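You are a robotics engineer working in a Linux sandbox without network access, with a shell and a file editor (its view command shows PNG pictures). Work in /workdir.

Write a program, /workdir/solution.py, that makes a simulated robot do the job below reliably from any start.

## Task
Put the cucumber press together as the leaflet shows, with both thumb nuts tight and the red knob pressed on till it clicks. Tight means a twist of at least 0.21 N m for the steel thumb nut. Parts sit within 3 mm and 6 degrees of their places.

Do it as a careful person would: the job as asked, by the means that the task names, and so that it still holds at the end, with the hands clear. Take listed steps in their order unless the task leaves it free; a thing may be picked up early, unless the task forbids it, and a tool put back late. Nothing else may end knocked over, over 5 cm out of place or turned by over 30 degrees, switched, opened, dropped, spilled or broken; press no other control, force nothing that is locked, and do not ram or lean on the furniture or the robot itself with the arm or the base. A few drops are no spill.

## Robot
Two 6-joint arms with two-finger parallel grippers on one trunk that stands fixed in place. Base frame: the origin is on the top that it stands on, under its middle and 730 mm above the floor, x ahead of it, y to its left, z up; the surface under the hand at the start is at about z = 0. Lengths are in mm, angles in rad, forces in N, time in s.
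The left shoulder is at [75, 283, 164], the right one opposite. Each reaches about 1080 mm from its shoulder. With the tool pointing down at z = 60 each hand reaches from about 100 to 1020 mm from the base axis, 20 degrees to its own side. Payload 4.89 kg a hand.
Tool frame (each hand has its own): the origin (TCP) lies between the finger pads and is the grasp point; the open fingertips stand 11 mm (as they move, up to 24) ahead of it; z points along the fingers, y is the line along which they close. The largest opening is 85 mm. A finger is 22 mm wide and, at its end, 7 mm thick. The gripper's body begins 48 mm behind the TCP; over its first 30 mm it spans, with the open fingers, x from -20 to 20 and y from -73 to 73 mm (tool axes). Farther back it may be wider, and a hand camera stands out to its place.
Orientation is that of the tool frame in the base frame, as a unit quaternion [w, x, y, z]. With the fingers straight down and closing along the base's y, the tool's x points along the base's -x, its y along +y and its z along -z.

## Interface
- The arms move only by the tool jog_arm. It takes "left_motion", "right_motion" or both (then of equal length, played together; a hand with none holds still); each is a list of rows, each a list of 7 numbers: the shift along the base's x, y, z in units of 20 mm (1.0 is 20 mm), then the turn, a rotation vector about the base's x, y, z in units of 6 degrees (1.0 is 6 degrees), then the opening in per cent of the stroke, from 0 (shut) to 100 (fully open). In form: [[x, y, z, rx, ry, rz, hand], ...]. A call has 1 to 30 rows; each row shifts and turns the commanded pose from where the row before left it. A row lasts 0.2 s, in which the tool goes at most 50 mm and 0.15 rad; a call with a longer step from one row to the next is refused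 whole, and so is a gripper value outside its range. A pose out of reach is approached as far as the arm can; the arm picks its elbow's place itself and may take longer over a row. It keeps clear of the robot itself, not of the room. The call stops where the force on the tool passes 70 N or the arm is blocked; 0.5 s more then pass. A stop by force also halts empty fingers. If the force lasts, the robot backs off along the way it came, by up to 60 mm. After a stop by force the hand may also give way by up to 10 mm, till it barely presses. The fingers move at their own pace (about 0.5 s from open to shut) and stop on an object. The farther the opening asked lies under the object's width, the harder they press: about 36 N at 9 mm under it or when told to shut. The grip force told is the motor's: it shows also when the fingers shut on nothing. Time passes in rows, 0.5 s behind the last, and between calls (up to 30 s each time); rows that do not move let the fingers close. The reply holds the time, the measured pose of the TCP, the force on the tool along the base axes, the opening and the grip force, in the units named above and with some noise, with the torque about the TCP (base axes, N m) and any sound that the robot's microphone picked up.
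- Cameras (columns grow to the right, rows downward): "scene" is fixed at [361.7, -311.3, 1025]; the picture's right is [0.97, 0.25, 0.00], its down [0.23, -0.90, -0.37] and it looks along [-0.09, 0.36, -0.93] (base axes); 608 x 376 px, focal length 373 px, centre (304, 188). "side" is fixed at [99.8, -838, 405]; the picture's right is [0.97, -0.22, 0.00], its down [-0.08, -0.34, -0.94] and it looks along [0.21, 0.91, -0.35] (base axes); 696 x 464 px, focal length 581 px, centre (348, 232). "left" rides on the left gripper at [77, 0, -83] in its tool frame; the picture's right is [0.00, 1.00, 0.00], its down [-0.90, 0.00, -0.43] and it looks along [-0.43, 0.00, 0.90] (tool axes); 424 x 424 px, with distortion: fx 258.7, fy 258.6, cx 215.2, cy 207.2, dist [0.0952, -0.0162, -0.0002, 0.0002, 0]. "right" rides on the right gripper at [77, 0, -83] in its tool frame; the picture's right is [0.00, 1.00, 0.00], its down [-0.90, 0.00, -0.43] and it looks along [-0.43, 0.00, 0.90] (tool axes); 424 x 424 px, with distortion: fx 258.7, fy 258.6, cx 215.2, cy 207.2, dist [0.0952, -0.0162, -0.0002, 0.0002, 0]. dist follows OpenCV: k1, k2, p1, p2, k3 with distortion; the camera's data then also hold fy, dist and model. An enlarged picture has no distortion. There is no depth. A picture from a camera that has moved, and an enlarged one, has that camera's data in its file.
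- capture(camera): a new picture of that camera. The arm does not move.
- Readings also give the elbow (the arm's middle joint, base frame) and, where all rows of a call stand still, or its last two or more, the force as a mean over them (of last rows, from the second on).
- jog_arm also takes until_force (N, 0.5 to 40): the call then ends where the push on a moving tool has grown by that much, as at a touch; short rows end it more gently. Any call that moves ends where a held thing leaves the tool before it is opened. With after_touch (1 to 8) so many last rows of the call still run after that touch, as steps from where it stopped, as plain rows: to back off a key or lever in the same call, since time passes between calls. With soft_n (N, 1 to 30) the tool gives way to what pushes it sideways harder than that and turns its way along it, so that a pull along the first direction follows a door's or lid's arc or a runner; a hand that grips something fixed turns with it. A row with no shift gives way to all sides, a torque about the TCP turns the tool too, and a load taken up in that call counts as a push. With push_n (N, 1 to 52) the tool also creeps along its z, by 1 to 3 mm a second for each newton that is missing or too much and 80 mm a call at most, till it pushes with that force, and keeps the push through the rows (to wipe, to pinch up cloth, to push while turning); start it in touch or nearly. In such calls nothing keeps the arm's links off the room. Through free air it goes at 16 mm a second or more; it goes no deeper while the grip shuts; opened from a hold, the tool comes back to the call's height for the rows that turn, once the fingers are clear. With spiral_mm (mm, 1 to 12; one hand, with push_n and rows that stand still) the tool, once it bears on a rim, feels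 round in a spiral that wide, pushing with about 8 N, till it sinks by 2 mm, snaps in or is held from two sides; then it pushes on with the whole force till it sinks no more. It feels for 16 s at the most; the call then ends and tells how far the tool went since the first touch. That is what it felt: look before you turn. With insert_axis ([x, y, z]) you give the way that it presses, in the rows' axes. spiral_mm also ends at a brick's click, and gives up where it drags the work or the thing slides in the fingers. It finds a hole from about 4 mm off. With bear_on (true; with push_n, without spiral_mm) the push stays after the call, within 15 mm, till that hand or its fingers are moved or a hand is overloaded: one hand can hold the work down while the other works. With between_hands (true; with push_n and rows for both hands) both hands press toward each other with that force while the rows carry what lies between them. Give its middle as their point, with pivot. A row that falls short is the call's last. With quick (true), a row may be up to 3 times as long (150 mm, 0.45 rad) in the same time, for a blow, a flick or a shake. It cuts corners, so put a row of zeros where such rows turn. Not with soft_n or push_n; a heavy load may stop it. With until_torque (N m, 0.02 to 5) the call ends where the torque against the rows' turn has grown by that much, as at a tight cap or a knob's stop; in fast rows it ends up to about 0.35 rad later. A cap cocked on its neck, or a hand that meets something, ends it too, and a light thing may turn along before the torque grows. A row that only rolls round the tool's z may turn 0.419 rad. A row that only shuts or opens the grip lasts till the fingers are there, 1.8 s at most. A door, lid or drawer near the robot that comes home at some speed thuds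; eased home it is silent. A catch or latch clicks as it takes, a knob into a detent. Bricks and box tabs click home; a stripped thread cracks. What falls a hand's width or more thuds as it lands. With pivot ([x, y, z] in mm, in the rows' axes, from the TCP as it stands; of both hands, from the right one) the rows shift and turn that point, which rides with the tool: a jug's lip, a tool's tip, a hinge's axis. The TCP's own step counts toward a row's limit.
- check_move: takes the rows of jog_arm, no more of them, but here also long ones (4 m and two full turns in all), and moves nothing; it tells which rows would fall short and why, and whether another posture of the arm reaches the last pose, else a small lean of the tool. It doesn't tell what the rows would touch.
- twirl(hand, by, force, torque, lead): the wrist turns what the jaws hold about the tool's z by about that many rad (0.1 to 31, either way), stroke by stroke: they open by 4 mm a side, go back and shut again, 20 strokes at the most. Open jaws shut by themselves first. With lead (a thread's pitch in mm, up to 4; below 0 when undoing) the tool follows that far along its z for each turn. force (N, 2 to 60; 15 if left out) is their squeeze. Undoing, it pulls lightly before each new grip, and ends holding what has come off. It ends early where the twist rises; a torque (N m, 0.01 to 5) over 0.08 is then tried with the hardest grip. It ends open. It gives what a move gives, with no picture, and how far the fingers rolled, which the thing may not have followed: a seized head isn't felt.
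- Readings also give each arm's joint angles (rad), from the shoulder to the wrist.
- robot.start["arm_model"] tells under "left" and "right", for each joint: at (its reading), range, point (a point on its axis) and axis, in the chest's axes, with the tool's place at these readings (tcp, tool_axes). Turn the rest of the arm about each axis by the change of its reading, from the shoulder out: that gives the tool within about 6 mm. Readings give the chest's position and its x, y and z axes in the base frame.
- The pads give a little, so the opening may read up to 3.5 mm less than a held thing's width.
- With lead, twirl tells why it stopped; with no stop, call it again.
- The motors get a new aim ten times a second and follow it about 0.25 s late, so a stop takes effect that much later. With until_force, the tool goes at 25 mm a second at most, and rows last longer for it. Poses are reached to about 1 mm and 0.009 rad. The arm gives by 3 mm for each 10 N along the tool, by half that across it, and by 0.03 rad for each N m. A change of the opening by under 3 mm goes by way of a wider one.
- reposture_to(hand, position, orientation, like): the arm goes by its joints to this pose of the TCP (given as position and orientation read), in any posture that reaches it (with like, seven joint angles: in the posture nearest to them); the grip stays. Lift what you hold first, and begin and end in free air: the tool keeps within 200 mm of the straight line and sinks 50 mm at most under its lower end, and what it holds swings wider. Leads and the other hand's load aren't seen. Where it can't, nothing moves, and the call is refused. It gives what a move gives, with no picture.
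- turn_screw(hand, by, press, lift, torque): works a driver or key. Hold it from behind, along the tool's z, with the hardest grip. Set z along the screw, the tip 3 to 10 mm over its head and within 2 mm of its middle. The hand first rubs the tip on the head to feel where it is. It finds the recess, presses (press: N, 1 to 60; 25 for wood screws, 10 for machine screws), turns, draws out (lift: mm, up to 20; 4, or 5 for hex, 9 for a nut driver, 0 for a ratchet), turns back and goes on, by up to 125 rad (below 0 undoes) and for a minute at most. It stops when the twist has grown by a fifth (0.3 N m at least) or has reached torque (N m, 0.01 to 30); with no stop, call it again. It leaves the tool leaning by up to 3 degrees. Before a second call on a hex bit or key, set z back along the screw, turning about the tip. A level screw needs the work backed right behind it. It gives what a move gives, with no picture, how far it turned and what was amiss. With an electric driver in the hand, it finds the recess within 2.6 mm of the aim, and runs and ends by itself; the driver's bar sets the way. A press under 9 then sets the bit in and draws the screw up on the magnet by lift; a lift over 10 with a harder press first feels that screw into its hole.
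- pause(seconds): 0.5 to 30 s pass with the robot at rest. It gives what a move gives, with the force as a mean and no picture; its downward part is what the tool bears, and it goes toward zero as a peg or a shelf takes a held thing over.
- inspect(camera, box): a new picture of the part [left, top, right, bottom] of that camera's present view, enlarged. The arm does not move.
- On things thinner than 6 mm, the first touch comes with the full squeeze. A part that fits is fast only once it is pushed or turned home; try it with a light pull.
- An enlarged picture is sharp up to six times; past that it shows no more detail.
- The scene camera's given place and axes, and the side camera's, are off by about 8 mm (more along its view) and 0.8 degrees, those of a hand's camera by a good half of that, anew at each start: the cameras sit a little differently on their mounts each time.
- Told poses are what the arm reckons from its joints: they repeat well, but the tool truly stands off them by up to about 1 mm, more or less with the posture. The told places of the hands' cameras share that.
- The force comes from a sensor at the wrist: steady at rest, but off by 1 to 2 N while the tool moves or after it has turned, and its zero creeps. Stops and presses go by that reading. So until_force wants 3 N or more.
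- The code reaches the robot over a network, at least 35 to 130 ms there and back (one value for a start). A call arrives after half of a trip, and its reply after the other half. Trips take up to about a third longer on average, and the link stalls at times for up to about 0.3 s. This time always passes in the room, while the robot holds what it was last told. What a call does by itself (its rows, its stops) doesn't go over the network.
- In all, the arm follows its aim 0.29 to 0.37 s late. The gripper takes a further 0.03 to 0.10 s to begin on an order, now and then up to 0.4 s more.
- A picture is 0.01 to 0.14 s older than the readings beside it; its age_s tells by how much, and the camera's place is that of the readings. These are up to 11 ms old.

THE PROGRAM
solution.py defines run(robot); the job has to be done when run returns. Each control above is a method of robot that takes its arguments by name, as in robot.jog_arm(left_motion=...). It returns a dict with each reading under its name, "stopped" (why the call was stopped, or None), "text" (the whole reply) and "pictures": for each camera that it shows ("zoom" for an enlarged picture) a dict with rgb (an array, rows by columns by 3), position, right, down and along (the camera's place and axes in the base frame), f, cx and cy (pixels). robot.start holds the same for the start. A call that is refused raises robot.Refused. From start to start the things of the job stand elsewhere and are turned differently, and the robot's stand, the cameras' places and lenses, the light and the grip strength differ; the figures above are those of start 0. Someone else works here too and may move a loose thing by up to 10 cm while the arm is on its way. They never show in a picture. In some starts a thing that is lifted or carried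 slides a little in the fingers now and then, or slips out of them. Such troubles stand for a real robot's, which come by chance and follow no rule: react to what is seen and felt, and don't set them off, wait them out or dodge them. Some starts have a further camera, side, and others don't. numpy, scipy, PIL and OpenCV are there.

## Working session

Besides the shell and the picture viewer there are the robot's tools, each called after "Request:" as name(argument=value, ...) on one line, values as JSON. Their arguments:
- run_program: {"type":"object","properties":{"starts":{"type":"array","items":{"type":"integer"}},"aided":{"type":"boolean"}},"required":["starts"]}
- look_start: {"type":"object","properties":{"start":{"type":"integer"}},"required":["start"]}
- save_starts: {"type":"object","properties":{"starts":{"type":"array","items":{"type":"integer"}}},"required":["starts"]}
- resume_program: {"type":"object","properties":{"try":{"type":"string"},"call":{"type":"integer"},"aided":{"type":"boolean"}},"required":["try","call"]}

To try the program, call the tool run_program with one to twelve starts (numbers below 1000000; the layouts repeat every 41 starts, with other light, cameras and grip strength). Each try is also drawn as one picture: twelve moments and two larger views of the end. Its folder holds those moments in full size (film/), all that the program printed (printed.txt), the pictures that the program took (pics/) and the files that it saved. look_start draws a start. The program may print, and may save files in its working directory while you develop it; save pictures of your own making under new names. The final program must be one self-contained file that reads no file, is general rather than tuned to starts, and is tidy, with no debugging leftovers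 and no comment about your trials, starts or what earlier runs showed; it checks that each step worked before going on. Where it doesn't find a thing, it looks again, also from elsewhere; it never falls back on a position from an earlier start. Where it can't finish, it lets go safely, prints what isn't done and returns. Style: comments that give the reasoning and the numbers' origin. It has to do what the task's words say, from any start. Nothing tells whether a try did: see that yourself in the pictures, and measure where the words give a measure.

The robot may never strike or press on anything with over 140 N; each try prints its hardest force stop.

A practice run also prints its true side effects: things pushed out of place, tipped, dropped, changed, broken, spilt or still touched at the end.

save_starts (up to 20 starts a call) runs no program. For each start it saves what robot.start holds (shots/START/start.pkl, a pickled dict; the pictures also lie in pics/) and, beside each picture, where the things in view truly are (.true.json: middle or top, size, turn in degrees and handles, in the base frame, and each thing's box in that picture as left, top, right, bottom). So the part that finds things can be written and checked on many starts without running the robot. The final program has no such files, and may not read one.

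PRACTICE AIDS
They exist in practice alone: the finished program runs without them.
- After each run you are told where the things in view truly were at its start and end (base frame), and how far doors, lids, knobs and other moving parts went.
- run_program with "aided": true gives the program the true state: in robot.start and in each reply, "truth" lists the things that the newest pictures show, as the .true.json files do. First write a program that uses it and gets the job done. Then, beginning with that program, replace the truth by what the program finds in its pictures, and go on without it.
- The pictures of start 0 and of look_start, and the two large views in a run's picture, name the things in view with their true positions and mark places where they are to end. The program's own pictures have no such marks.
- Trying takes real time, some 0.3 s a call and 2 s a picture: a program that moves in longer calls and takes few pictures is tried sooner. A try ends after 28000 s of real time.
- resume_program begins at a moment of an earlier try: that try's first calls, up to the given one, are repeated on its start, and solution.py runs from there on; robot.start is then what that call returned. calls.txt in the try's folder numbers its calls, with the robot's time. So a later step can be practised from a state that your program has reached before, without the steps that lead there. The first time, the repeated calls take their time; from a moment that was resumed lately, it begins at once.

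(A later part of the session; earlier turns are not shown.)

```bash
cd /workdir; sed -n 1,420p dev/src/e_job.py
```

```text
# --------------------------------------------------------------------- job

TIGHT = 0.21                    # N m, as the task asks
WIDE = (40, 0, 390, 350)        # the part of a hand camera's picture that the gripper leaves free
MIDDLE = pose((300, 0, 0))      # of the table
ROOM = (495, 450, np.inf)       # up to here an upright hand keeps off the walls ahead and on the left
SILLS = (535, 420, np.inf)      # and a wrist off their window sills
PRESS = (80, 32, 185)           # how far the posts and the parts on them reach from the middle of the base
ROD = (10, 10, 100)             # how far the plunger's rod reaches from the middle of its foot
ASKEW = 0.11                    # rad; a part tilted by less is set straight by the pads or by its seat
# Leans of the hand, with the camera going up. At either end, the camera or the plug nears the table.
LEANS = (-0.72, -0.5, -0.3, -0.15, 0, 0.15, 0.3, 0.5, 0.72, 0.95, 1.12)


def play(part):
    """The freedom of a held part: it slides down between the pads, and a bar may pitch."""
    return (1, 0.5, 5, 0.01, 0.05, 0.01) if part.bar else (0.1, 0.3, 5, 0, 0, 0)


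def squared(grip):
    """A part's pose in the tool frame once the pads have centred and squared it, unless it is too far askew."""
    if abs(grip[1, 2]) > ASKEW:
        return grip
    return pose(grip[:3, 3] * (1, 0, 1), (0, np.arctan2(grip[0, 2], grip[2, 2]), 0))


def leaning(place, yaw, lean):
    """A pose of the tool, leaning from straight down about the line along which it closes."""
    return upright(place, yaw) @ pose(turn=(0, lean, 0)) @ DOWN


def grips(part, frame):
    """Tool poses that grip a part in this pose, each with a cost for how far it is from the grip for assembly."""
    axis = frame[:3, 2]
    yaws = np.arctan2(frame[1, 0], frame[0, 0]) + angles(2) if part.bar else np.arctan2(axis[1], axis[0]) + angles(24)
    # A fallen part is taken in the middle of the pads, 10 mm from their tips.
    height, depth = (part.tips, 0) if tilt_of(frame) < 1 else (part.waist, 10)
    for yaw, x in product(yaws, (0, -30, 30, -55, 55) if part.bar else (0,)):
        # The pads should close square to the part's axis; they hold it up to some 20 degrees off that.
        skew = 0 if part.bar or norm(axis[:2]) < ASKEW else abs(axis @ heading(yaw + np.pi / 2))
        along = np.arctan2(axis @ heading(yaw), 1 if part.bar else axis[2])
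        for lean in {np.clip(along, LEANS[0], LEANS[-1]), *LEANS} if skew < 0.35 else ():
            tool = leaning(apply(frame, (x, 0, height)), yaw, lean) @ pose((0, 0, depth - fingertip(part.width)))
            tool = raised(tool, max(1.5 - apply(tool, finger(part.width, 1))[:, 2].min(), 0))
            # A grip that is not on the part's axis serves only to stand it somewhere else,
            # and no straighter than the hand can lean there.
            back = wrap(lean - along)
            left_over = abs(back - np.clip(back, LEANS[0], LEANS[-1]))
            yield 6 * (abs(back) > 0.01 or x != 0) + abs(x) / 20 + 5 * abs(lean) + 20 * left_over + 60 * skew, tool


def turns(part):
    """Headings of the hand on the press. At 0.7 rad to the line of the posts, neither knuckles nor camera meet them."""
    return angles(2) if part.bar else np.array((-0.7, 0.7, np.pi - 0.7, np.pi + 0.7))


def overlap(part, frame, tool):
    """How far the fingertips reach below a part's top."""
    return apply(frame, part.body)[:, 2].max() - apply(tool, finger(part.width, 1))[:, 2].min()


class Job:
    def __init__(self, robot):
        readings = dict(robot.start)
        self.arms = [Arm(robot, name, readings) for name in ('right', 'left')]
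        self.steps = [(part, 0.0) for part in (CUP, SHELF, STRAINER, BARREL, PLUNGER, YOKE)]
        self.steps += [(NUT, x) for x in POSTS] + [(KNOB, 0.0)]     # those of the leaflet that are still to do
        self.overview = []      # pictures that together show the whole table
        self.first = []         # the overview from before anything was moved
        self.tall = []          # places of loose things that are taller than pictures tell
        self.blocked = []       # grips at which the fingers have met something
        self.base = None        # pose of the press's base
        self.bias = None        # by how much the fit of the held part is off in its close-up

    # ---- looking

    def use(self, arm):
        """Make room for an arm."""
        for other in self.arms:
            if other is not arm:
                other.park()

    def survey(self, attempt):
        """Picture the table from three places, which differ a little from one attempt to the next."""
        arm, shift = self.arms[0], (0, -40, 40)[attempt % 3]
        self.use(arm)
        arm.opening = 85.0
        views = []
        for x, y, yaw in ((340, -250, -1.57), (300, 0, 1.57), (300, 290, 1.57)):
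            if arm.travel(arm.within_reach(upright((x + shift, y + shift / 2, 410), yaw) @ DOWN), ALOFT):
                views += [arm.picture(box) for box in ((0, 0, 260, 260), (164, 0, 424, 260))]
        if not views:
            raise Setback('the camera cannot get over the table')
        self.overview = views
        self.mind_plunger()

    def mind_plunger(self):
        """Only the plunger is tall enough for a shoulder to sweep it, and its rod hardly shows."""
        self.tall = [frame[:3, 3] for frame in search(self.overview, PLUNGER)[:1]] if (PLUNGER, 0) in self.steps else []
        for arm in self.arms:
            arm.mind(self.tall)

    def look_pose(self, arm, spot, yaw, height):
        """The easiest pose at this heading with the camera about straight over a spot, and its cost."""
        over = upright((*spot[:2], height), yaw) @ pose((LENS[0, 3], 0, 0)) @ DOWN
        away = (over[:3, 3] - arm.shoulder) * (1, 1, 0)
        # Only by so much may the camera go past the spot before the held part or the hand hides it.
        slack = LENS[0, 3] - (arm.part.body[:, 0].max() if arm.part else 20)
        options = []
        for by in (0, 30, 60, 90):
            tool = arm.within_reach(upright(np.minimum(over[:3, 3] + away / norm(away) * by, ROOM), yaw) @ DOWN)
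            past = (inv(over) @ tool)[0, 3]
            options.append((arm.strain(tool) + apart(tool, over) / 25 + max(past - slack, 0) / 2, tool))
        return min(options, key=itemgetter(0))

    def look_over(self, arm, spot, yaw, height=CRUISE):
        """Bring the camera over a spot, as near to that heading as it can go. False if it cannot get there."""
        options = [self.look_pose(arm, spot, yaw + turn, height) for turn in angles(16)]
        options.sort(key=lambda option: option[0] + 2 * abs(wrap(yaw_of(option[1]) - yaw)))
        return any(cost < 100 and arm.travel(tool, max(height, CRUISE)) for cost, tool in options)

    def suspects(self, part, trail):
        """Places where a part may lie, the likeliest first. `trail` is where a hand has lost it or left it, if any."""
        new = sorted(newcomers(self.overview, self.first), key=partial(apart, MIDDLE if trail is None else trail))
        # Beside an arm's foot, what is new is most likely its shoulder.
        new.sort(key=lambda frame: any(apart(frame, pose(arm.shoulder)) < 150 for arm in self.arms))
        close = [frame for frame in new[:2] if trail is not None and apart(frame, trail) < 120]
        seen = search(self.overview, part)
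        loose = [frame for frame in seen if not self.on_plate(frame[:3, 3])]
        return distinct(close + loose[:3] + new[:7] + seen[:2])

    def locate(self, arm, lies, near, yaw):
        """Look closely at a place. Returns how a part lies there, that lie's pose and a wide view; else None."""
        radius = max(norm(lie.body[:, :2], axis=1).max() for lie in lies) + 10
        room = near[:3, 3] + rings((radius, 0), (radius, lies[0].part.height))
        # The camera sees little of what is behind it, so it steps back or aside, toward the open.
        asides = [upright(near[:3, 3], yaw) @ pose(step) for step in ((-160, 0, 0), (-50, 130, 0), (-50, -130, 0))]
        self.use(arm)
        arm.opening = 85.0
        views = [arm.close_up(room) for over in (min(asides, key=partial(apart, MIDDLE)), near)
                 if self.look_over(arm, over[:3, 3], yaw, ALOFT)]
        found = recognise(views[::-1], lies, near) if len(views) == 2 else None
        return found and (*found, arm.picture(WIDE))

    def find_base(self, arm, x, ahead, yaw, height):
        """Locate the base, with the camera `ahead` of the point `x` on its long axis."""
        def places():
            yield self.base
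            # It has been moved. Look for it from higher up and to either side, past what the hand holds.
            for aside in (180, -180):
                self.look_over(arm, self.base[:3, 3] + aside * heading(yaw + np.pi / 2) - 100 * heading(yaw), yaw, 400)
                yield from search([arm.picture(WIDE)], BASE)[:2]

        for rough in places():
            if norm((rough - self.base)[:2, 3]) > 150:
                continue
            # It looks the same from both ends, and the posts are to keep their names.
            rough = rough @ upright((0, 0, 0), np.pi * (rough[:3, 0] @ self.base[:3, 0] < 0))
            if not self.look_over(arm, apply(rough, (x, 0, 0)) + ahead * heading(yaw), yaw, height):
                continue
            view = arm.close_up(apply(rough, PLATE))
            view.hide(apply(raised(rough, SHELF.seat), 1.05 * SHELF.body))
            freedom = (10, 10, 0, 0, 0, 0.2)
            shifted, coarse = fit([view], BASE.edges, rough, freedom, (10, 5, 2.5))
            base, share = best_fit([view], BASE.edges, [rough, shifted], freedom)
            if share > 0.55 or coarse > 0.7:
                self.base = base
                return
        raise Setback('the base is not to be seen')

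    def calibrate(self, arm):
        """Learn how a camera sits on its hand, from looks at one round part from all sides.

        Looks from opposite headings at two heights tell the sideways offset from the tilt;
        slanting looks give the offset along the view and the roll about it.
        """
        self.use(arm)
        arm.opening = 85.0
        easy = arm.shoulder[:2] + (300, -380 * arm.side)
        marks = [(part, frame) for part in (CUP, BARREL, NUT) for frame in search(self.overview, part)[:1]]
        for part, frame in sorted(marks, key=lambda mark: norm(mark[1][:2, 3] - easy)):
            middle, sights = middle_of(part.edges[0][0]), []
            for roll, height, ahead, aside in (
                    (-1.57, 400, 0, 0), (-1.57, 190, 0, 0), (-1.57, ALOFT, 260, 0), (0, ALOFT, 60, 190),
                    (0, ALOFT, 60, -190), (1.57, ALOFT, 260, 0), (1.57, 190, 0, 0), (1.57, 400, 0, 0)):
                yaw = arm.posture(frame @ DOWN).swing + roll
                if not self.look_over(arm, apply(upright(frame[:3, 3], yaw), (-ahead, aside, 0)), yaw, height):
                    continue
                view = arm.close_up(apply(frame, 1.3 * part.body))
                fits = [fit([view], part.edges, rough, (15, 15, 15, 0, 0, 0), (6, 3, 2, 1, 1))
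                        for rough in spot(view, part.lies[0])]
                seen, share = max(fits, key=itemgetter(1), default=(None, 0))
                if share > 0.65:
                    sights.append((view, view.project(apply(seen, middle))))
                if not sights:
                    break
            if len(sights) >= 6 and np.sort(arm.camera.calibrate(sights, apply(frame, middle)))[-2] < 1.5:
                return
        raise Setback(f'the {arm.name} camera could not be calibrated')

    # ---- picking up

    def on_plate(self, points):
        return (abs(apply(inv(self.base), points)[..., :2]) < PLATE.max(0)[:2]).all(-1)

    def strain(self, arm, tool):
        """As the arm's own, but ruling out poses in which its wrist, which feels nothing, would meet something."""
        links = arm.links(tool)
        # The leaflet leans back by 0.6 mm for each in height, and no table shows behind its foot.
        feet = links * (1, 1, 0) + np.outer(70 - 0.6 * links[:, 2], (1, 0, 0))
        strips = feet[:, None, None] + [grid(range(0, 100, 10), (y,)) for y in (-60, 0, 60)]
        met = (feet[:, 0] > 390) & occupied(self.overview, strips).all(2).any(1)
        met |= (links > np.maximum(SILLS, tool[:3, 3] + 40)).any(1)
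        met |= (abs(apply(inv(self.base), links)) < np.add(PRESS, 60)).all(-1)
        for place in self.tall:
            met |= (abs(links - place) < np.add(ROD, 60)).all(-1)
        return 100.0 if met.any() else arm.strain(tool)

    def risk(self, tool, opening, close=None):
        """A cost for the things that the hand may meet in this pose. A close view overrules the overview."""
        points = apply(tool, [hand(opening, margin) for margin in (2, 8, 16)])
        taken = occupied(self.overview, points)
        if close:
            taken = occupied([close], points, taken)
        # Most things are under 35 mm high. The press is known better, and its posts are too thin to show.
        likely = np.interp(points[..., 2], (30, 40, 100, 130), (1, 0.15, 0.15, 0.02))
        taken = np.where(self.on_plate(points), points[..., 2] < CUP.seat, taken)
        solid = (abs(apply(inv(self.base), points)) < PRESS).all(-1)
        for place in self.tall:
            solid |= (abs(points - place) < ROD).all(-1)
        return (taken * likely + 3 * solid).sum(1) @ (1, 0.2, 0.07)

    def grasps(self, arm, part, frame, close=None):
        """Tool poses in which an arm may grip a part where it lies, with their costs, the best first."""
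        options = []
        for cost, tool in grips(part, frame):
            cost += max(self.strain(arm, tool), arm.strain(raised(tool, 50)))
            cost += 15 * sum(apart(tool, bad) < 15 and abs(tool[:3, 1] @ bad[:3, 1]) > 0.98 for bad in self.blocked)
            if cost < 100:
                cost += self.risk(tool, part.width + 16, close) + 0.1 * abs(wrap(yaw_of(tool) - yaw_of(arm.aim)))
                options.append((cost, tool))
        return sorted(options, key=itemgetter(0))

    def examine(self, lies, near):
        """Look at a supposed part. Returns how it lies, that lie's pose, an arm and its grip on it; else None."""
        part, frame, arms, best, least = lies[0].part, near, list(self.arms), None, np.inf
        # What has stood there from the start has not fallen, and may be some other thing that looks like a fallen part.
        if occupied(self.first, near[:3, 3] + rings((6, 0)), False).all():
            lies = lies[:1]
        while True:
            # An arm grips only what its own camera has seen. The other looks too if it may do clearly better.
            hopes = [(*option, arm) for arm in arms for option in self.grasps(arm, part, frame)[:1]]
            hope, tool, arm = min(hopes, key=itemgetter(0), default=(np.inf, None, None))
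            found = hope + 3 < least and self.locate(arm, lies, near, yaw_of(tool))
            # In the middle of the base stands the cup, and what shows there belongs to the press.
            if not found or (part is not CUP and apart(found[1], self.base) < 40):
                return best
            lie, near, close = found
            frame = near @ lie.pose
            arms.remove(arm)
            for cost, tool in self.grasps(arm, part, frame, close):
                if cost < least and arm.can_follow(arm.route(tool, CRUISE)):
                    best, least = (lie, near, arm, tool), cost

    def pick(self, lies, trail=None):
        """Find a part that lies on the table in one of these ways and lift it; returns the arm that holds it."""
        part = lies[0].part
        found = next(filter(None, (self.examine(lies, near) for near in self.suspects(part, trail))), None)
        if not found:
            raise Setback(f'the {part.name} was not found within reach')
        lie, frame, arm, tool = found
        body, above = apply(frame, lie.body), raised(tool, overlap(part, frame @ lie.pose, tool) + 12)
        self.use(arm)
        arm.opening = part.width + 16
        if not arm.travel(arm.within_reach(raised(tool, CRUISE - tool[2, 3]))):
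            raise Setback(f'the {part.name} is out of reach')
        if not arm.follow(line(arm.aim, above, 8) + [above], until_force=8):
            self.blocked.append(tool)
            raise Setback(f'the hand met something over the {part.name}')
        seen, share = fit([arm.close_up(body)], lie.edges, frame, (10, 10, 0, 0, 0, 0.2 * lie.oblong))
        if share < 0.35 or apart(seen, frame) > 3 + 5 * tilt_of(tool @ DOWN):
            raise Setback(f'the {part.name} has been moved')
        if part.bar and lie.tilt:
            self.topple(arm, body)
            raise Setback(f'the {part.name} had to be laid flat first')
        self.grab(arm, part, frame @ lie.pose, tool)
        for view in self.overview + self.first:
            view.hide(body)
        # A part that lies against an arm's foot would catch on it as it rises, so it is first drawn clear.
        gap = min((point * (1, 1, 0) for either in self.arms for point in body - either.shoulder), key=norm)
        if norm(gap) < 95:
            arm.move(pose(gap * (110 / norm(gap) - 1) + (0, 0, 3)) @ arm.aim, 5)
        arm.move(raised(arm.aim, (above - tool)[2, 3]), 10)
        return arm

    def topple(self, arm, body):
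        """Push over a bar that stands on its edge under the open fingers, toward the side with more room."""
        tool = raised(arm.aim, body[:, 2].max() - 8 - apply(arm.aim, finger(arm.opening, 1))[:, 2].min())
        # The finger starts 20 mm from the bar, which tips once its top has gone 10 mm.
        pushed = min((tool @ pose((0, y, 0)) for y in (-35, 35)), key=lambda end: self.risk(end, arm.opening))
        if arm.move(tool, 4, until_force=6):
            arm.move(pushed, 4, until_force=6)

    def grab(self, arm, part, frame, tool):
        """Lower the open fingers round a part and shut them."""
        if not (arm.move(raised(tool, 5), 4, until_force=6) and arm.move(tool, 2, until_force=6)):
            if arm.tool[2, 3] > tool[2, 3] + 4:
                self.blocked.append(tool)
                raise Setback(f'the fingers met something beside the {part.name}')
            arm.move(raised(arm.aim, 1.5))
        arm.open_to(part.width + 4)
        grip = inv(arm.tool) @ frame
        arm.open_to(0)
        if abs(arm.read('width') - part.width) > 4:
            arm.open_to(part.width + 16)
            raise Setback(f'the {part.name} is not between the fingers')
        arm.grip = squared(grip)
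        # Here its pose is known, so this close-up shows by how much such a fit is off.
        frame = arm.held
        seen, _ = fit([arm.close_up(apply(frame, part.body))], part.close_edges, frame, play(part), (2, 1.2, 0.8))
        arm.part, self.bias = part, inv(frame) @ seen

    def gauge(self, arm, pitches=(0, -0.06, 0.06, -0.12, 0.12, -0.2, 0.2)):
        """Measure anew how the held part sits in the fingers. False if it does not show at any of these pitches."""
        part, frame = arm.part, arm.held
        # It may have slid down to the fingertips; a round part also up, by a centimetre.
        deepest = part.tips if part.bar else part.tips - 10
        least, most = np.array([deepest, part.height]) + fingertip(part.width) - arm.grip[2, 3]
        view = arm.close_up(apply(frame, np.concatenate([part.body, part.body - (0, 0, most)])), held=True)
        guesses = [raised(frame, -drop) @ pose(turn=(0, pitch, 0)) @ self.bias
                   for drop in (0, *np.arange(least, most - 1, 3)) for pitch in (pitches if part.bar else (0,))]
        seen, share = best_fit([view], part.close_edges, guesses, play(part))
        seen = seen @ inv(self.bias)
        # Under 1.2 mm, a change is rather the fit's noise than a slide.
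        moved = norm(apply(seen, part.body) - apply(frame, part.body), axis=1).max() > 1.2
        if share > 0.45 and moved and least - 3 < (frame - seen)[2, 3] < most:
            arm.grip = squared(inv(arm.tool) @ seen)
        return share > 0.45

    def let_go(self, arm):
        part, arm.part = arm.part, None
        arm.open_to(part.width + 12)
        arm.move(raised(arm.aim, overlap(part, arm.aim @ arm.grip, arm.aim) + 10), 12)

    def carry_height(self, arm):
        """A TCP height at which the held part clears the press by 25 mm."""
        return max(CRUISE, 195 + norm(arm.grip[:3, 3]))

    def set_down(self, arm):
        """Put the held part on a free spot that is easy to reach, as upright as the hand can lean."""
        part = arm.part
        lean = np.arctan2(arm.grip[0, 2], -arm.grip[2, 2])
        if abs(lean) > 2:
            # From its head it takes two grips. Laid just on its side in between, it does not roll over again.
            lean -= np.sign(lean) * SIDE
        tool = leaning((0, 0, 0), 0, np.clip(lean, LEANS[0], LEANS[-1]))
        body = apply(tool @ arm.grip, part.body)
        lowest = min(body[:, 2].min(), apply(tool, hand(part.width, 0))[:, 2].min())
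        tool = inv(pose((*middle_of(body)[:2], lowest))) @ tool
        spots = grid(np.arange(160, 431, 30), np.arange(-270, 271, 30))
        disc = np.concatenate([rings((radius, 0)) for radius in range(5, 126, 10)])
        # The wooden rests hardly show, but the first overview has the parts that lay on them.
        taken = occupied(self.overview, spots[:, None] + disc) | occupied(self.first, spots[:, None] + disc)
        rooms = np.where(taken, norm(disc, axis=1), 130).min(1) - part.body[:, 0].max()
        options = []
        for index, yaw in product(np.argsort(-rooms)[:40], angles(12)):
            goal = upright(spots[index], yaw) @ tool
            cost = self.strain(arm, goal) + self.arms[0].strain(upright(spots[index] + (0, 0, 30)) @ DOWN)
            if cost < 100:
                options.append((cost + self.risk(goal, part.width + 12) + 200 / max(rooms[index], 1), goal))
        for _, goal in sorted(options, key=itemgetter(0))[:60]:
            if arm.way(goal, self.carry_height(arm)) and arm.travel(raised(goal, 35), self.carry_height(arm)):
                arm.move(raised(goal, -4), 1.5, until_force=5)
                return self.let_go(arm)
        raise Setback(f'there is no room to set the {part.name} down')

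    # ---- putting together

    def sight(self, arm, under, x):
        """The level place and the heading of a part on the press, or of the studs, from straight above."""
        frame = raised(self.base, under.seat)
        if under is BASE:
            edges = [STUDS[POSTS.index(x)]] if x else STUDS
            views = [arm.close_up(apply(frame, edge[0])) for edge in edges]
            freedom = (1.5, 1.5, 0.5, 0, 0, 0.02 * arm.part.bar)
        else:
            edges = PIN if under is PLUNGER else under.close_edges[:2]
            views = [arm.close_up(apply(frame, rings((30, under.height)) if under.bar else edges[0][0]))]
            freedom = (2, 2, 0.5, 0, 0, 0)
        seen, share = best_fit(views, edges, around(frame, 2, 4), freedom)
        if share < 0.5:
            raise Setback(f'the seat of the {arm.part.name} is not to be seen')
        level = upright(seen[:3, 3] * (1, 1, 0), yaw_of(seen))
        if under is BASE:
            self.base = level
        return level @ pose((x, 0, 0))

    def seats(self, arm, x, yaw):
        """The poses to which the held part is to be lowered in turn, from a fresh look at what it goes onto."""
        part, height, ahead = arm.part, self.carry_height(arm), 0
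        if part.bar:
            # Held crosswise and off to the side, a bar leaves both studs and the rod in view.
            height, ahead = ALOFT, 16
            yaw = min(yaw - np.pi / 2, yaw + np.pi / 2,
                      key=lambda yaw: self.look_pose(arm, self.base[:3, 3] + ahead * heading(yaw), yaw, height)[0])
        self.find_base(arm, x, ahead, yaw, height)
        under = {STRAINER: SHELF, BARREL: STRAINER, PLUNGER: BARREL, KNOB: PLUNGER}.get(part, BASE)
        seat = raised(self.sight(arm, under, x), part.seat)
        if part is not YOKE:
            return [seat]
        # The stack has play, so the yoke first catches the plunger's rod and then draws it between the studs.
        return [upright((*self.sight(arm, PLUNGER, x)[:2, 3], STUD_TOP - 0.5), yaw_of(seat)), seat]

    def place(self, arm, x):
        """Carry the held part to the press and put it on."""
        part = arm.part
        if tilt_of(DOWN @ arm.grip) > ASKEW or abs(arm.grip[0, 3]) > 15:
            raise Setback(f'the {part.name} has to be stood up and gripped anew')

        def tool(turn):
```

```bash
cd /workdir; sed -n 421,900p dev/src/e_job.py; cat dev/wrap.py dev/v.py dev/show.py dev/pv.py
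```

```text
            return self.base @ upright((x, 0, part.seat), turn) @ inv(arm.grip)

        def strain(turn):
            look = self.look_pose(arm, tool(turn)[:3, 3], yaw_of(tool(turn)), self.carry_height(arm))[0]
            return max(arm.strain(tool(turn)), arm.strain(raised(tool(turn), 195 - part.seat))) + 0.3 * min(look, 5)

        turn = next((turn for turn in sorted(turns(part), key=strain) if strain(turn) < (4 if arm.side > 0 else 100)
                     and arm.way(tool(turn), self.carry_height(arm))), None)
        if turn is None:
            raise Setback(f'the {part.name} has to be set down for the other hand')
        seats = [seat @ upright((0, 0, 0), turn) for seat in self.seats(arm, x, yaw_of(self.base) + turn)]
        # A bar that has brushed something on its way may have swung far round between the pads.
        if part.bar and not self.gauge(arm) and self.gauge(arm, np.arange(-1.3, 1.3, 0.05)):
            raise Setback(f'the {part.name} has turned in the fingers')
        if not arm.travel(raised(seats[0], part.entry + 22 - seats[0][2, 3]) @ inv(arm.grip), self.carry_height(arm)):
            raise Setback('the press is out of reach')
        for seat in seats:
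            self.insert(arm, seat)
        self.let_go(arm)

    def insert(self, arm, seat):
        """Lower the held part onto its seat. Where it stands up on something, feel round for the way in."""
        part = arm.part
        for either in self.arms:
            either.clicked = False

        def gap():
            # Once the shelf is well down the posts, one of them fills the picture.
            if part is not SHELF or arm.held[2, 3] > 100:
                self.gauge(arm)
            return (arm.held - seat)[2, 3]

        above = gap()
        # The fits leave 0.5 to 0.75 mm of play and have chamfers, hence steps of 1.2 mm.
        for offset in [(0, 0, 0), (0, 0, 0), *(1.2 * heading(angles(6))), *(2.4 * heading(angles(6) + 0.5))]:
            home = pose(offset) @ seat @ inv(arm.grip)
            # Where the fingertips would land first, the part drops the last few millimetres by itself.
            lowest = max(part.floor + fingertip(part.width) - home[2, 3], -3)
            arm.move(raised(home, above), 2, until_force=8)
            if arm.move(raised(home, min(above, max(lowest, 0) + 8)), 3, until_force=8):
                arm.move(raised(home, lowest), 1.5, until_force=8)
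            above = gap()
            if above < max(lowest, 0) + (6 if part is KNOB else 2):
                return
            arm.move(raised(arm.aim, 5), 2.5, until_force=10)
            # Here the part hangs free, so the reading tells how high the command truly is.
            arm.aim = raised(arm.aim, (arm.tool - arm.aim)[2, 3])
            above = gap()
        arm.move(raised(arm.aim, part.entry - seat[2, 3] - above + 10), 3, until_force=10)
        raise Setback(f'the {part.name} does not go home')

    def seated(self, arm, part, x):
        """The pose of a part on the press, from a slanting look and one from above; None if it is not there."""
        seat, yaw, views = self.base @ pose((x, 0, part.seat)), yaw_of(arm.aim), []
        edges = PIN if part is PLUNGER else part.close_edges
        arm.opening = 85.0
        for aside in (110, 0):
            self.look_over(arm, seat[:3, 3] - aside * heading(yaw), yaw)
            views.append(arm.close_up(apply(seat, edges[0][0])))
        # A nut may be anywhere on its thread.
        drops = (0, 4, 8) if part is NUT else (0, -5, -10)
        frame, share = best_fit(views, edges, [guess for drop in drops for guess in around(raised(seat, -drop), 2)],
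                                (3, 3, 5, 0.03, 0.03, 0.03 * part.bar) if part is not PLUNGER else (3, 3, 5, 0, 0, 0))
        # The empty seat has edges too, but not in the part's colour.
        there = share > 0.6 and (STEEL in part.edges[0][1:] or support(views, part.edges, frame, [0]) > 0.25)
        return frame if there and apart(frame, seat) < 6 else None

    def perched(self, part, x):
        """The pose of a part that has fallen onto the press and hangs somewhere over its seat; else None."""
        arm, freedom = self.arms[0], (10, 10, 10, 0.3, 0.3, 0.2 * part.bar)
        levels = [self.base @ pose((x, 0, z)) for z in np.arange(part.seat - 4, part.entry + 8, 8)]
        room, yaw = np.concatenate([apply(level, 1.2 * part.body) for level in levels]), yaw_of(arm.aim)
        self.use(arm)
        views = [arm.close_up(room) for aside in (0, 140)
                 if self.look_over(arm, levels[0][:3, 3] - aside * heading(yaw), yaw, ALOFT)]
        tilts = [(0, 0, 0), *(0.4 * heading(angles(6)))]
        guesses = [level @ pose(turn=tilt) for level in levels for tilt in tilts]
        if len(views) < 2:
            return None
        frame, share = hunt(views, part.close_edges, (), guesses, freedom, (12, 8, 4))
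        # The bare press can bear out two thirds of a part's edges. The strainer's hardly show against the shelf.
        there = share > (0.6 if part is STRAINER else 0.8) and coloured(views[0], part.lies[0], frame)
        return frame if there and frame[2, 3] > part.seat - 10 and tilt_of(frame) < 0.8 else None

    def reach_over(self, frame, opening, yaws=None):
        """Bring a hand to a pose, pointing down its axis, at one of these headings or any; returns the arm."""
        for arm in self.arms:
            self.use(arm)
            arm.opening = opening
            easy = arm.posture(frame @ DOWN).swing + np.array((0, -0.8, 0.8, -1.6, 1.6))
            for goal in (frame @ upright((0, 0, 0), yaw) @ DOWN for yaw in (easy if yaws is None else yaws)):
                if arm.strain(goal) < 10 and arm.travel(goal):
                    return arm
        raise Setback('the press is out of reach')

    def regrip(self, part, frame):
        """Grip a part that hangs on the press, square to it and with the fingertips clear of its foot."""
        reach, above = max(part.tips, 2) + fingertip(part.width), part.height - part.tips + 12
        arm = self.reach_over(raised(frame @ pose((0, 0, reach)), above), part.width + 20, turns(part))
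        self.grab(arm, part, frame, raised(arm.aim, -above))
        return arm

    def take_off(self, part, frame):
        """Lift a part off the press, onto which it has fallen; returns the arm that holds it."""
        arm = self.regrip(part, frame)
        if not arm.move(raised(arm.aim, part.entry + 15 - apply(frame, part.body)[:, 2].min()), 3, until_force=10):
            self.let_go(arm)
            raise Setback(f'the {part.name} is caught on the press')
        return arm

    def tighten(self, nut):
        """Run a nut down its stud and tighten it."""
        reach = NUT.tips + fingertip(NUT.width)
        arm = self.reach_over(raised(nut, reach + 25), NUT.width + 10)
        middle = upright(nut[:3, 3] + (0, 0, reach), yaw_of(arm.aim)) @ DOWN
        if not arm.move(middle, 4, until_force=6):
            raise Setback('the fingers met something beside the thumb nut')
        back, ahead = (next((by for by in (2.4, 1.8, 1.2, 0.6) if arm.can_follow(helix(middle, way * (by + 0.1)))), 0)
                       for way in (-1, 1))
        stroke = back + ahead
        if stroke < 1.2:
            raise Setback('there is no room to turn the thumb nut')
        sink, before = LEAD * stroke / (2 * np.pi), np.inf
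        centre = yaw_of(middle) + (back - ahead) / 2

        def roll_to(end):
            frames = helix(arm.aim, end * stroke / 2 - wrap(centre - yaw_of(arm.aim)))
            arm.follow(frames + frames[-1:])

        roll_to(1)
        # The 8 mm of thread take 40 rad; it may take another turn to catch.
        for _ in range(int(50 / stroke) + 8):
            # Pictures from both ends of the way back show how far down the nut is, and whether the press has crept.
            views = [arm.close_up(apply(nut, NUT.body))]
            roll_to(-1)
            views.append(arm.close_up(apply(nut, NUT.body)))
            nut, share = fit(views, NUT.close_edges[:1], nut, (3, 3, 3, 0, 0, 0), (2.5, 1.5, 1, 0.8))
            if share < 0.4:
                raise Setback('the thumb nut is not on its stud')
            foot = max(nut[2, 3], NUT_HOME)
            arm.move(upright((*nut[:2, 3], foot + reach), yaw_of(middle) + back) @ DOWN, 3)
            if before - nut[2, 3] > 0.3 * sink:
                # So light a grip slips on the nut once it bears, and cannot spin the press.
                arm.open_to(NUT.width - 3)
                arm.follow(helix(arm.aim, stroke, min(sink, foot - NUT_HOME)))
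                arm.open_to(NUT.width + 10)
            elif self.twist(arm) >= TIGHT:
                arm.move(raised(arm.aim, 30), 12)
                if foot > NUT_HOME + 2.5:
                    raise Setback('the thumb nut binds before it is down')
                return
            else:
                roll_to(1)
            before = nut[2, 3]
        raise Setback('the thumb nut does not get tight')

    def twist(self, arm):
        """Turn the nut between the open fingers with the hardest grip; returns the twist that it stood."""
        # The sensor's zero shifts as the wrist rolls, so take it at both ends of the turn.
        step, count = 0.04, 29
        start = arm.aim
        arm.follow(helix(start, step * count))
        last = arm.read('moment')[2]
        arm.follow(helix(arm.aim, -step * count))
        zeros = np.linspace(arm.read('moment')[2], last, count + 1)[1:]
        arm.open_to(0)
        # The pads pass on most as they climb the nut's knurls, which come every 0.52 rad; the turn
        # covers two of them. The readings chatter by 0.06 N m, so three are taken together. From
        # about 0.35 N m on the press would turn on the table, so 0.28 is enough.
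        twists, best = [], 0.0
        for zero in zeros:
            arm.follow(helix(arm.aim, step))
            twists.append(arm.read('moment')[2] - zero)
            best = max(best, sum(twists[-3:]) / 3)
            if best > 0.28:
                break
        arm.open_to(NUT.width + 10)
        return best

    def press_knob(self, knob):
        """Push the knob home with the shut fingertips, harder each time until it has clicked."""
        arm = self.reach_over(pose((*knob[:2, 3], KNOB.seat + KNOB.height + fingertip(0) + 25)), 10)
        arm.open_to(0)
        top = arm.aim
        for force in (15, 30, 40):
            arm.move(raised(top, -45), 1.5, until_force=force)
            arm.move(top, 8)
            if any(arm.clicked for arm in self.arms):
                return
        raise Setback('the knob has not clicked')

    # ---- the whole job

    def withdraw(self):
        """Hands empty, open and up."""
        for arm in self.arms:
            if arm.part:
                self.set_down(arm)
            if arm.opening == 0:
                arm.open_to(10)
            # By way of the height at which it came, a hand leaves along the line on which it went down.
            for height in (CRUISE, ALOFT):
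                rise = line(arm.aim, arm.within_reach(raised(arm.aim, height - arm.aim[2, 3])), 25)
                if arm.aim[2, 3] < height - 5 and arm.can_follow(rise):
                    arm.follow(rise)

    def prepare(self, attempt):
        """Look over the table, calibrate both hand cameras and find the base."""
        if not attempt:
            # The hands start close together, so each first draws back to its own side.
            for arm in self.arms:
                arm.move(raised(arm.aim, 420 - arm.aim[2, 3]), 40)
            for arm in sorted(self.arms, key=lambda arm: arm.side * arm.aim[1, 3]):
                arm.travel(upright((420, 280, 450) if arm.side > 0 else (400, -230, 420)) @ DOWN, 420)
        self.survey(attempt)
        self.first = self.overview
        for arm in self.arms:
            self.calibrate(arm)
        self.base = next(iter(search(self.overview, BASE)), None)
        if self.base is None:
            raise Setback('the base was not found')
        self.find_base(self.arms[-1], 0, -40, yaw_of(self.arms[-1].aim), ALOFT)

    def fit_part(self, part, x, attempt):
        """One step of the leaflet. A later attempt begins with a fresh look at the table and the press."""
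        frame = None
        trail = min((arm.aim for arm in self.arms), key=lambda tool: tool[2, 3])
        if attempt:
            self.survey(attempt)
            self.find_base(self.arms[0], 0, (0, -40, -130)[attempt % 3], yaw_of(self.arms[0].aim), ALOFT)
            frame = self.seated(self.arms[0], part, x)
        if frame is None:
            # Every fourth attempt goes straight to the table, in case something on the press only looks like the part.
            perch = self.perched(part, x) if attempt % 4 else None
            if perch is not None:
                arm = self.take_off(part, perch)
            else:
                arm = self.pick(part.lies, trail) if attempt else self.pick(part.lies[:1])
            self.place(arm, x)
            frame = self.seated(arm, part, x)
        if frame is None:
            raise Setback(f'the {part.name} is not in its place')
        # The knob stands 2 mm high until it is pressed.
        if frame[2, 3] > part.seat + (6 if part is KNOB else 2.5) or tilt_of(frame) > 0.1:
            arm = self.regrip(part, frame)
            self.insert(arm, upright((*frame[:2, 3], part.seat), yaw_of(arm.held)))
            self.let_go(arm)
            raise Setback(f'the {part.name} had to be pushed home')
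        if part is NUT:
            self.tighten(upright(frame[:3, 3]))
        elif part is KNOB:
            self.press_knob(frame)

    def persist(self, step):
        """Try a step until it has worked, fifteen times at most: to stand a fallen part up may take three."""
        for attempt in range(15):
            try:
                if attempt:
                    self.withdraw()
                step(attempt)
                return True
            except Setback as setback:
                print(f'Setback: {setback}.')
        return False


def run(robot):
    job = Job(robot)
    if job.persist(job.prepare):
        while job.steps and job.persist(partial(job.fit_part, *job.steps[0])):
            job.steps.pop(0)
            job.mind_plunger()
    if not job.persist(lambda attempt: job.withdraw()):
        print('Not done: the hands are not clear.')
    if job.steps:
        print('Not done:', ', '.join(part.name for part, _ in job.steps))
# ======== dev wrapper
import pickle,time,traceback,sys
np.set_printoptions(precision=2,suppress=True,linewidth=250)
_L=open('log.txt','w');_S={'n':0,'t':0,'truth':{},'fits':[],'views':{}}
def log(*a): _print(*a,file=_L,flush=True)
_print=print
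def print(*a):
    _print('[%d]'%_S['n'],*a);log('PRINT',*a);_S['t']+=1
    if _S['t']>=globals().get('_MAXP',99): raise SystemError('dev abort')
class _Robot:
    def __init__(s,r): s.r=r;s.start=r.start;s.Refused=r.Refused
    def __getattr__(s,name):
        def f(**k):
            _S['n']+=1
            try: o=getattr(s.r,name)(**k)
            except Exception as e: log(_S['n'],name,'REFUSED',e);raise
            extra=[l for l in o['text'].split('\n') if not l.startswith(("hardest","stops so",'left_','right_','chest','time','left joints','right joints','head pan'))]
            if 'leant' in o['text']: _print('[%d] ARM'%_S['n'],[l for l in extra if 'leant' in l][0][4:])
            h=k.get('hand') or k.get('camera') or ('left' if 'left_motion' in k else 'right' if 'right_motion' in k else _S.get('h','right'));_S['h']=h
            who='<'.join(f.name for f in traceback.extract_stack()[-2:-8:-1] if f.name not in('call','follow','run','fit_part','g','_run','<module>','<genexpr>'))[:44]
            if name=='check_move':
                if 'fall short' in o['text']: log(_S['n'],'check',h[0],who,o['text'][:260].replace('\n',' '))
            elif name in('inspect','capture'): _S['truth'][_S['n']]=o.get('truth');_S['pic']=_S['n']
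            elif 'quiet' in _S: _S['quiet'].append(round(o[h+'_moment'][2]*100))
            else: log(_S['n'],'%.0fs'%o['time'],name[:5],h[0],who,'n%d'%len(k.get(h+'_motion',[])),o[h+'_position'],'F',o[h+'_contact_force'],'M',o[h+'_moment'],'w',o[h+'_width'],o[h+'_grasp_force'],'ey%.0f'%o['left_elbow'][1],' '.join(extra).replace("the force on the tool changed by as much as was asked; the commanded pose now lies on the row's line, as far along as the tool got",'TOUCH')[:400])
            return o
        return f
_vi=View.__init__
def _vinit(s,picture,camera):
    _vi(s,picture,camera);s.n=_S.get('pic');_S['views'][s.n]=({k:v for k,v in picture.items() if k!='rgb'},_S['h'],s.clear)
View.__init__=_vinit
_fit=fit;_best=best_fit
def _ename(edges):
    for k,v in globals().items():
        if isinstance(v,Part) and any(e.edges[0][0] is edges[0][0] for e in [v,*v.lies]): return k
    return 'PIN' if edges[0][0] is PIN[0][0] else 'STUDS'
def _logfit(who,views,edges,guess,freedom,fr,q):
    d=inv(guess)@fr;T=_S['truth'].get(views[-1].n);e='';nm=_ename(edges)
    if T:
        key={'STRAINER':'funnel','PIN':'plunger','STUDS':'press base','BASE':'press base'}.get(nm,nm.lower())
        T=[t for t in T if t['name'].endswith(key)]
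        if T: t=min(T,key=lambda t:norm(fr[:2,3]-t['centre'][:2]));hh={'PIN':94,'STUDS':153,'BASE':153}.get(nm) or globals()[nm].height;e='ERR %s tilt %s/%.1f'%((apply(fr,(0,0,hh/2))-t['centre']).round(1),t['tilt'],np.degrees(tilt_of(fr)))
    log('   FIT',who,nm,[v.n for v in views],'q%.2f'%q,fr[:3,3].round(1),'d',d[:3,3].round(1),np.degrees(turn_of(d)).round(1),e)
    _S['fits'].append(dict(who=who,name=nm,views=[v.n for v in views],guess=guess,frame=fr,q=q,mount=views[0].camera.mount,freedom=freedom,edges=edges))
def fit(views,edges,guess,freedom,*a,**k):
    fr,q=_fit(views,edges,guess,freedom,*a,**k);who=sys._getframe(1).f_code.co_name
    if who not in('recognise','search','best_fit','<listcomp>'): _logfit(who,views,edges,guess,freedom,fr,q)
    return fr,q
def best_fit(views,edges,guesses,freedom):
    fr,q=_best(views,edges,guesses,freedom);_logfit(sys._getframe(1).f_code.co_name,views,edges,guesses[0],freedom,fr,q);return fr,q
_cal=Camera.calibrate
def _calib(s,*a):
    r=_cal(s,*a);log('   MOUNT',s.mount[:3,3],np.degrees(turn_of(s.mount)),'miss',r);return r
Camera.calibrate=_calib
_tw=Job.twist
def twist(s,arm):
    _S['quiet']=[];r=_tw(s,arm);log('   TWIST %.2f'%r,_S.pop('quiet'));return r
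Job.twist=twist
_search=search
def search(views,part,*a):
    t=time.process_time();r=_search(views,part,*a);log('   SEARCH',part.name,[v.n for v in views],[f[:3,3].round() for f in r[:4]],'%.1fs'%(time.process_time()-t));return r
_rec=recognise
def recognise(views,lies,near):
    r=_rec(views,lies,near);P=lies[0].part;key={'strainer':'funnel'}.get(P.name,P.name.split()[-1]);T=_S['truth'].get(views[0].n) or []
    t=min(T,key=lambda t:norm(near[:2,3]-t['centre'][:2])-30*t['name'].endswith(key)) if T else None
    s='' if not t else 'TRUE %s %s tilt %s'%(t['name'],t['centre'],t.get('tilt'))
    if r:
        f=r[1]@r[0].pose;E=[*r[0].edges,*r[0].details];s='tilt %.0f q%.2f %s '%(np.degrees(tilt_of(f)),_fit(views,E,r[1],(.1,.1,.1,0,0,0),(1.5,))[1],apply(f,(0,0,P.height/2)).round(1))+s
    log('   RECOG',P.name,[v.n for v in views],near[:2,3].round(),'' if r else 'NONE',s)
    _S.setdefault('recs',[]).append(dict(name=P.name,n=len(lies),views=[v.n for v in views],near=near,mount=views[0].camera.mount,true=t))
    if r: _S['fits'].append(dict(who='recog',name=_ename(E),views=[v.n for v in views],frame=r[1],q=0,mount=views[0].camera.mount,edges=E))
    return r
_new=newcomers
def newcomers(a,b):
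    r=_new(a,b)
    if r: log('   NEW',[f[:2,3].round() for f in r])
    return r
_per=Job.perched
def perched(s,part,x):
    t0=time.process_time();r=_per(s,part,x);ns=sorted(_S['views'])[-2:];key={'strainer':'funnel'}.get(part.name,part.name.split()[-1])
    T=[(t['centre'],t.get('tilt')) for t in _S['truth'].get(ns[0]) or [] if t['name'].endswith(key)]
    log('   PERCH',part.name,ns,r is not None and (apply(r,(0,0,part.height/2)).round(1),round(np.degrees(tilt_of(r)))),'TRUE',T,'%.0fs'%(time.process_time()-t0))
    _S.setdefault('perch',[]).append(dict(name=part.name,x=x,base=s.base,views=ns,mount=s.arms[0].camera.mount,true=T));return r
Job.perched=perched
_grab=Job.grab
def grab(s,arm,part,frame,tool):
    log('   GRASP',part.name,arm.name,'lean %.2f roll %.2f'%(np.arcsin(tool[2,0]),wrap(yaw_of(tool)-arm.posture(tool).swing)));return _grab(s,arm,part,frame,tool)
Job.grab=grab
_run=run
def run(robot):
    t=time.time()
    try: _run(_Robot(robot));_print('END')
    except Exception: log(traceback.format_exc());_print(traceback.format_exc()[-200:] if 'dev abort' not in traceback.format_exc()[-30:] else 'abort')
    finally:
        _S['views']={k:(p,h,np.packbits(c),c.shape) for k,(p,h,c) in _S['views'].items()}
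        pickle.dump(_S,open('rec.pkl','wb'));log('real %.0f s, cpu %.0f'%(time.time()-t,time.process_time()))
import sys,time;sys.path.insert(0,'/workdir/dev')
from u import *
from mont import mont
from build import src
exec(src('[abc]_*'))
NAMES={'press base':BASE,'juice cup':CUP,'press shelf':SHELF,'strainer funnel':STRAINER,'press barrel':BARREL,'press plunger':PLUNGER,'press yoke':YOKE,'steel thumb nut':NUT,'palm knob':KNOB}
def tpose(t): return upright((*t['centre'][:2],t['foot_top_z'][0]),np.radians(t['yaw']))
def draw(view,edges,T,im=None,sc=1,col=(0,255,255)):
    if im is None: im=cv2.resize(np.uint8(np.exp(view.log)-11.5)[:,:,::-1],None,fx=sc,fy=sc,interpolation=cv2.INTER_CUBIC)
    for pts,*_ in edges:
        p,n=view.outline(apply(T,pts),20)
        for u in view.project(p):
            if abs(u).max()<5000: cv2.circle(im,tuple(np.int32(((u+.5)*sc-.5)*16).tolist()),10,col,-1,cv2.LINE_AA,4)
    return im
def label(im,t): cv2.putText(im,t,(3,14),0,0.45,(0,255,255),1);return im
class Run:
    def __init__(s,name):
        s.d='/workdir/runs/'+name;s.S=pickle.load(open(s.d+'/rec.pkl','rb'));s.fits=s.S['fits'];s.name=name
        fs=sorted(glob.glob(s.d+'/pics/*_zoom.png'),key=lambda f:int(f.split('/')[-1].split('_')[0]))
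        ks=sorted(s.S['views']);s.files=dict(zip(ks,fs[-len(ks):]))
    def view(s,n,mount=None,cam=None):
        p,h,c,sh=s.S['views'][n];p=dict(p,rgb=cv2.imread(s.files[n])[:,:,::-1])
        if cam is None: cam=Camera();cam.mount=np.eye(4) if mount is None else mount
        v=View(p,cam);v.clear=np.unpackbits(c)[:sh[0]*sh[1]].reshape(sh);v.n=n;v.hand=h;return v
    def views(s,f):
        cam=Camera();cam.mount=f['mount'];return [s.view(n,cam=cam) for n in f['views']]
    def true(s,n,key,near=None):
        T=[t for t in s.S['truth'].get(n) or [] if t['name'].endswith(key)]
        return min(T,key=lambda t:0 if near is None else norm(near[:2]-t['centre'][:2])) if T else None
# show.py RUN[,RUN] who[,who] [NAME,NAME] [size] [cols]
from v import *
a=sys.argv+['']*4;size=int(a[4] or 300);ims=[]
for name in a[1].split(','):
    R=Run(name)
    for f in R.fits:
        if (f['who'] in a[2].split(',') or str(f['views'][-1]) in a[2].split(',')) and (a[3] in('','-') or f['name'] in a[3].split(',')):
            E=f.get('edges') or globals().get(f['name'],[]);E=E.edges if isinstance(E,Part) else E
            for v in R.views(f):
                sc=size/v.log.shape[0];ims.append(label(draw(v,E,f['frame'],sc=sc),'%s %s %d q%.2f'%(name[9:],f['who'],v.n,f['q'])))
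cols=int(a[5] or 5);ims=[cv2.resize(i,(size,size)) for i in ims[:30]];ims+=[ims[0]*0]*(-len(ims)%cols)
cv2.imwrite('/tmp/m.png',np.vstack([np.hstack(ims[i:i+cols]) for i in range(0,len(ims),cols)]));print(len(ims))
# pv.py RUN n,n,n [size] [cols]
from v import *
a=sys.argv+['']*3;R=Run(a[1]);size=int(a[3] or 330);ims=[]
for n in map(int,a[2].split(',')):
    v=R.view(n);im=np.uint8(np.exp(v.log)-11.5)[:,:,::-1].copy();im[v.clear==0]=im[v.clear==0]*0.7
    ims.append(label(cv2.resize(im,(size,size)),str(n)))
cols=int(a[4] or 4);ims+=[ims[0]*0]*(-len(ims)%cols)
cv2.imwrite('/tmp/m.png',np.vstack([np.hstack(ims[i:i+cols]) for i in range(0,len(ims),cols)]))
```

```bash
cd /workdir/dev; python3 pv.py 037_start105 11,12,15,16,19,20 450 3
```

```text
(no output)
```

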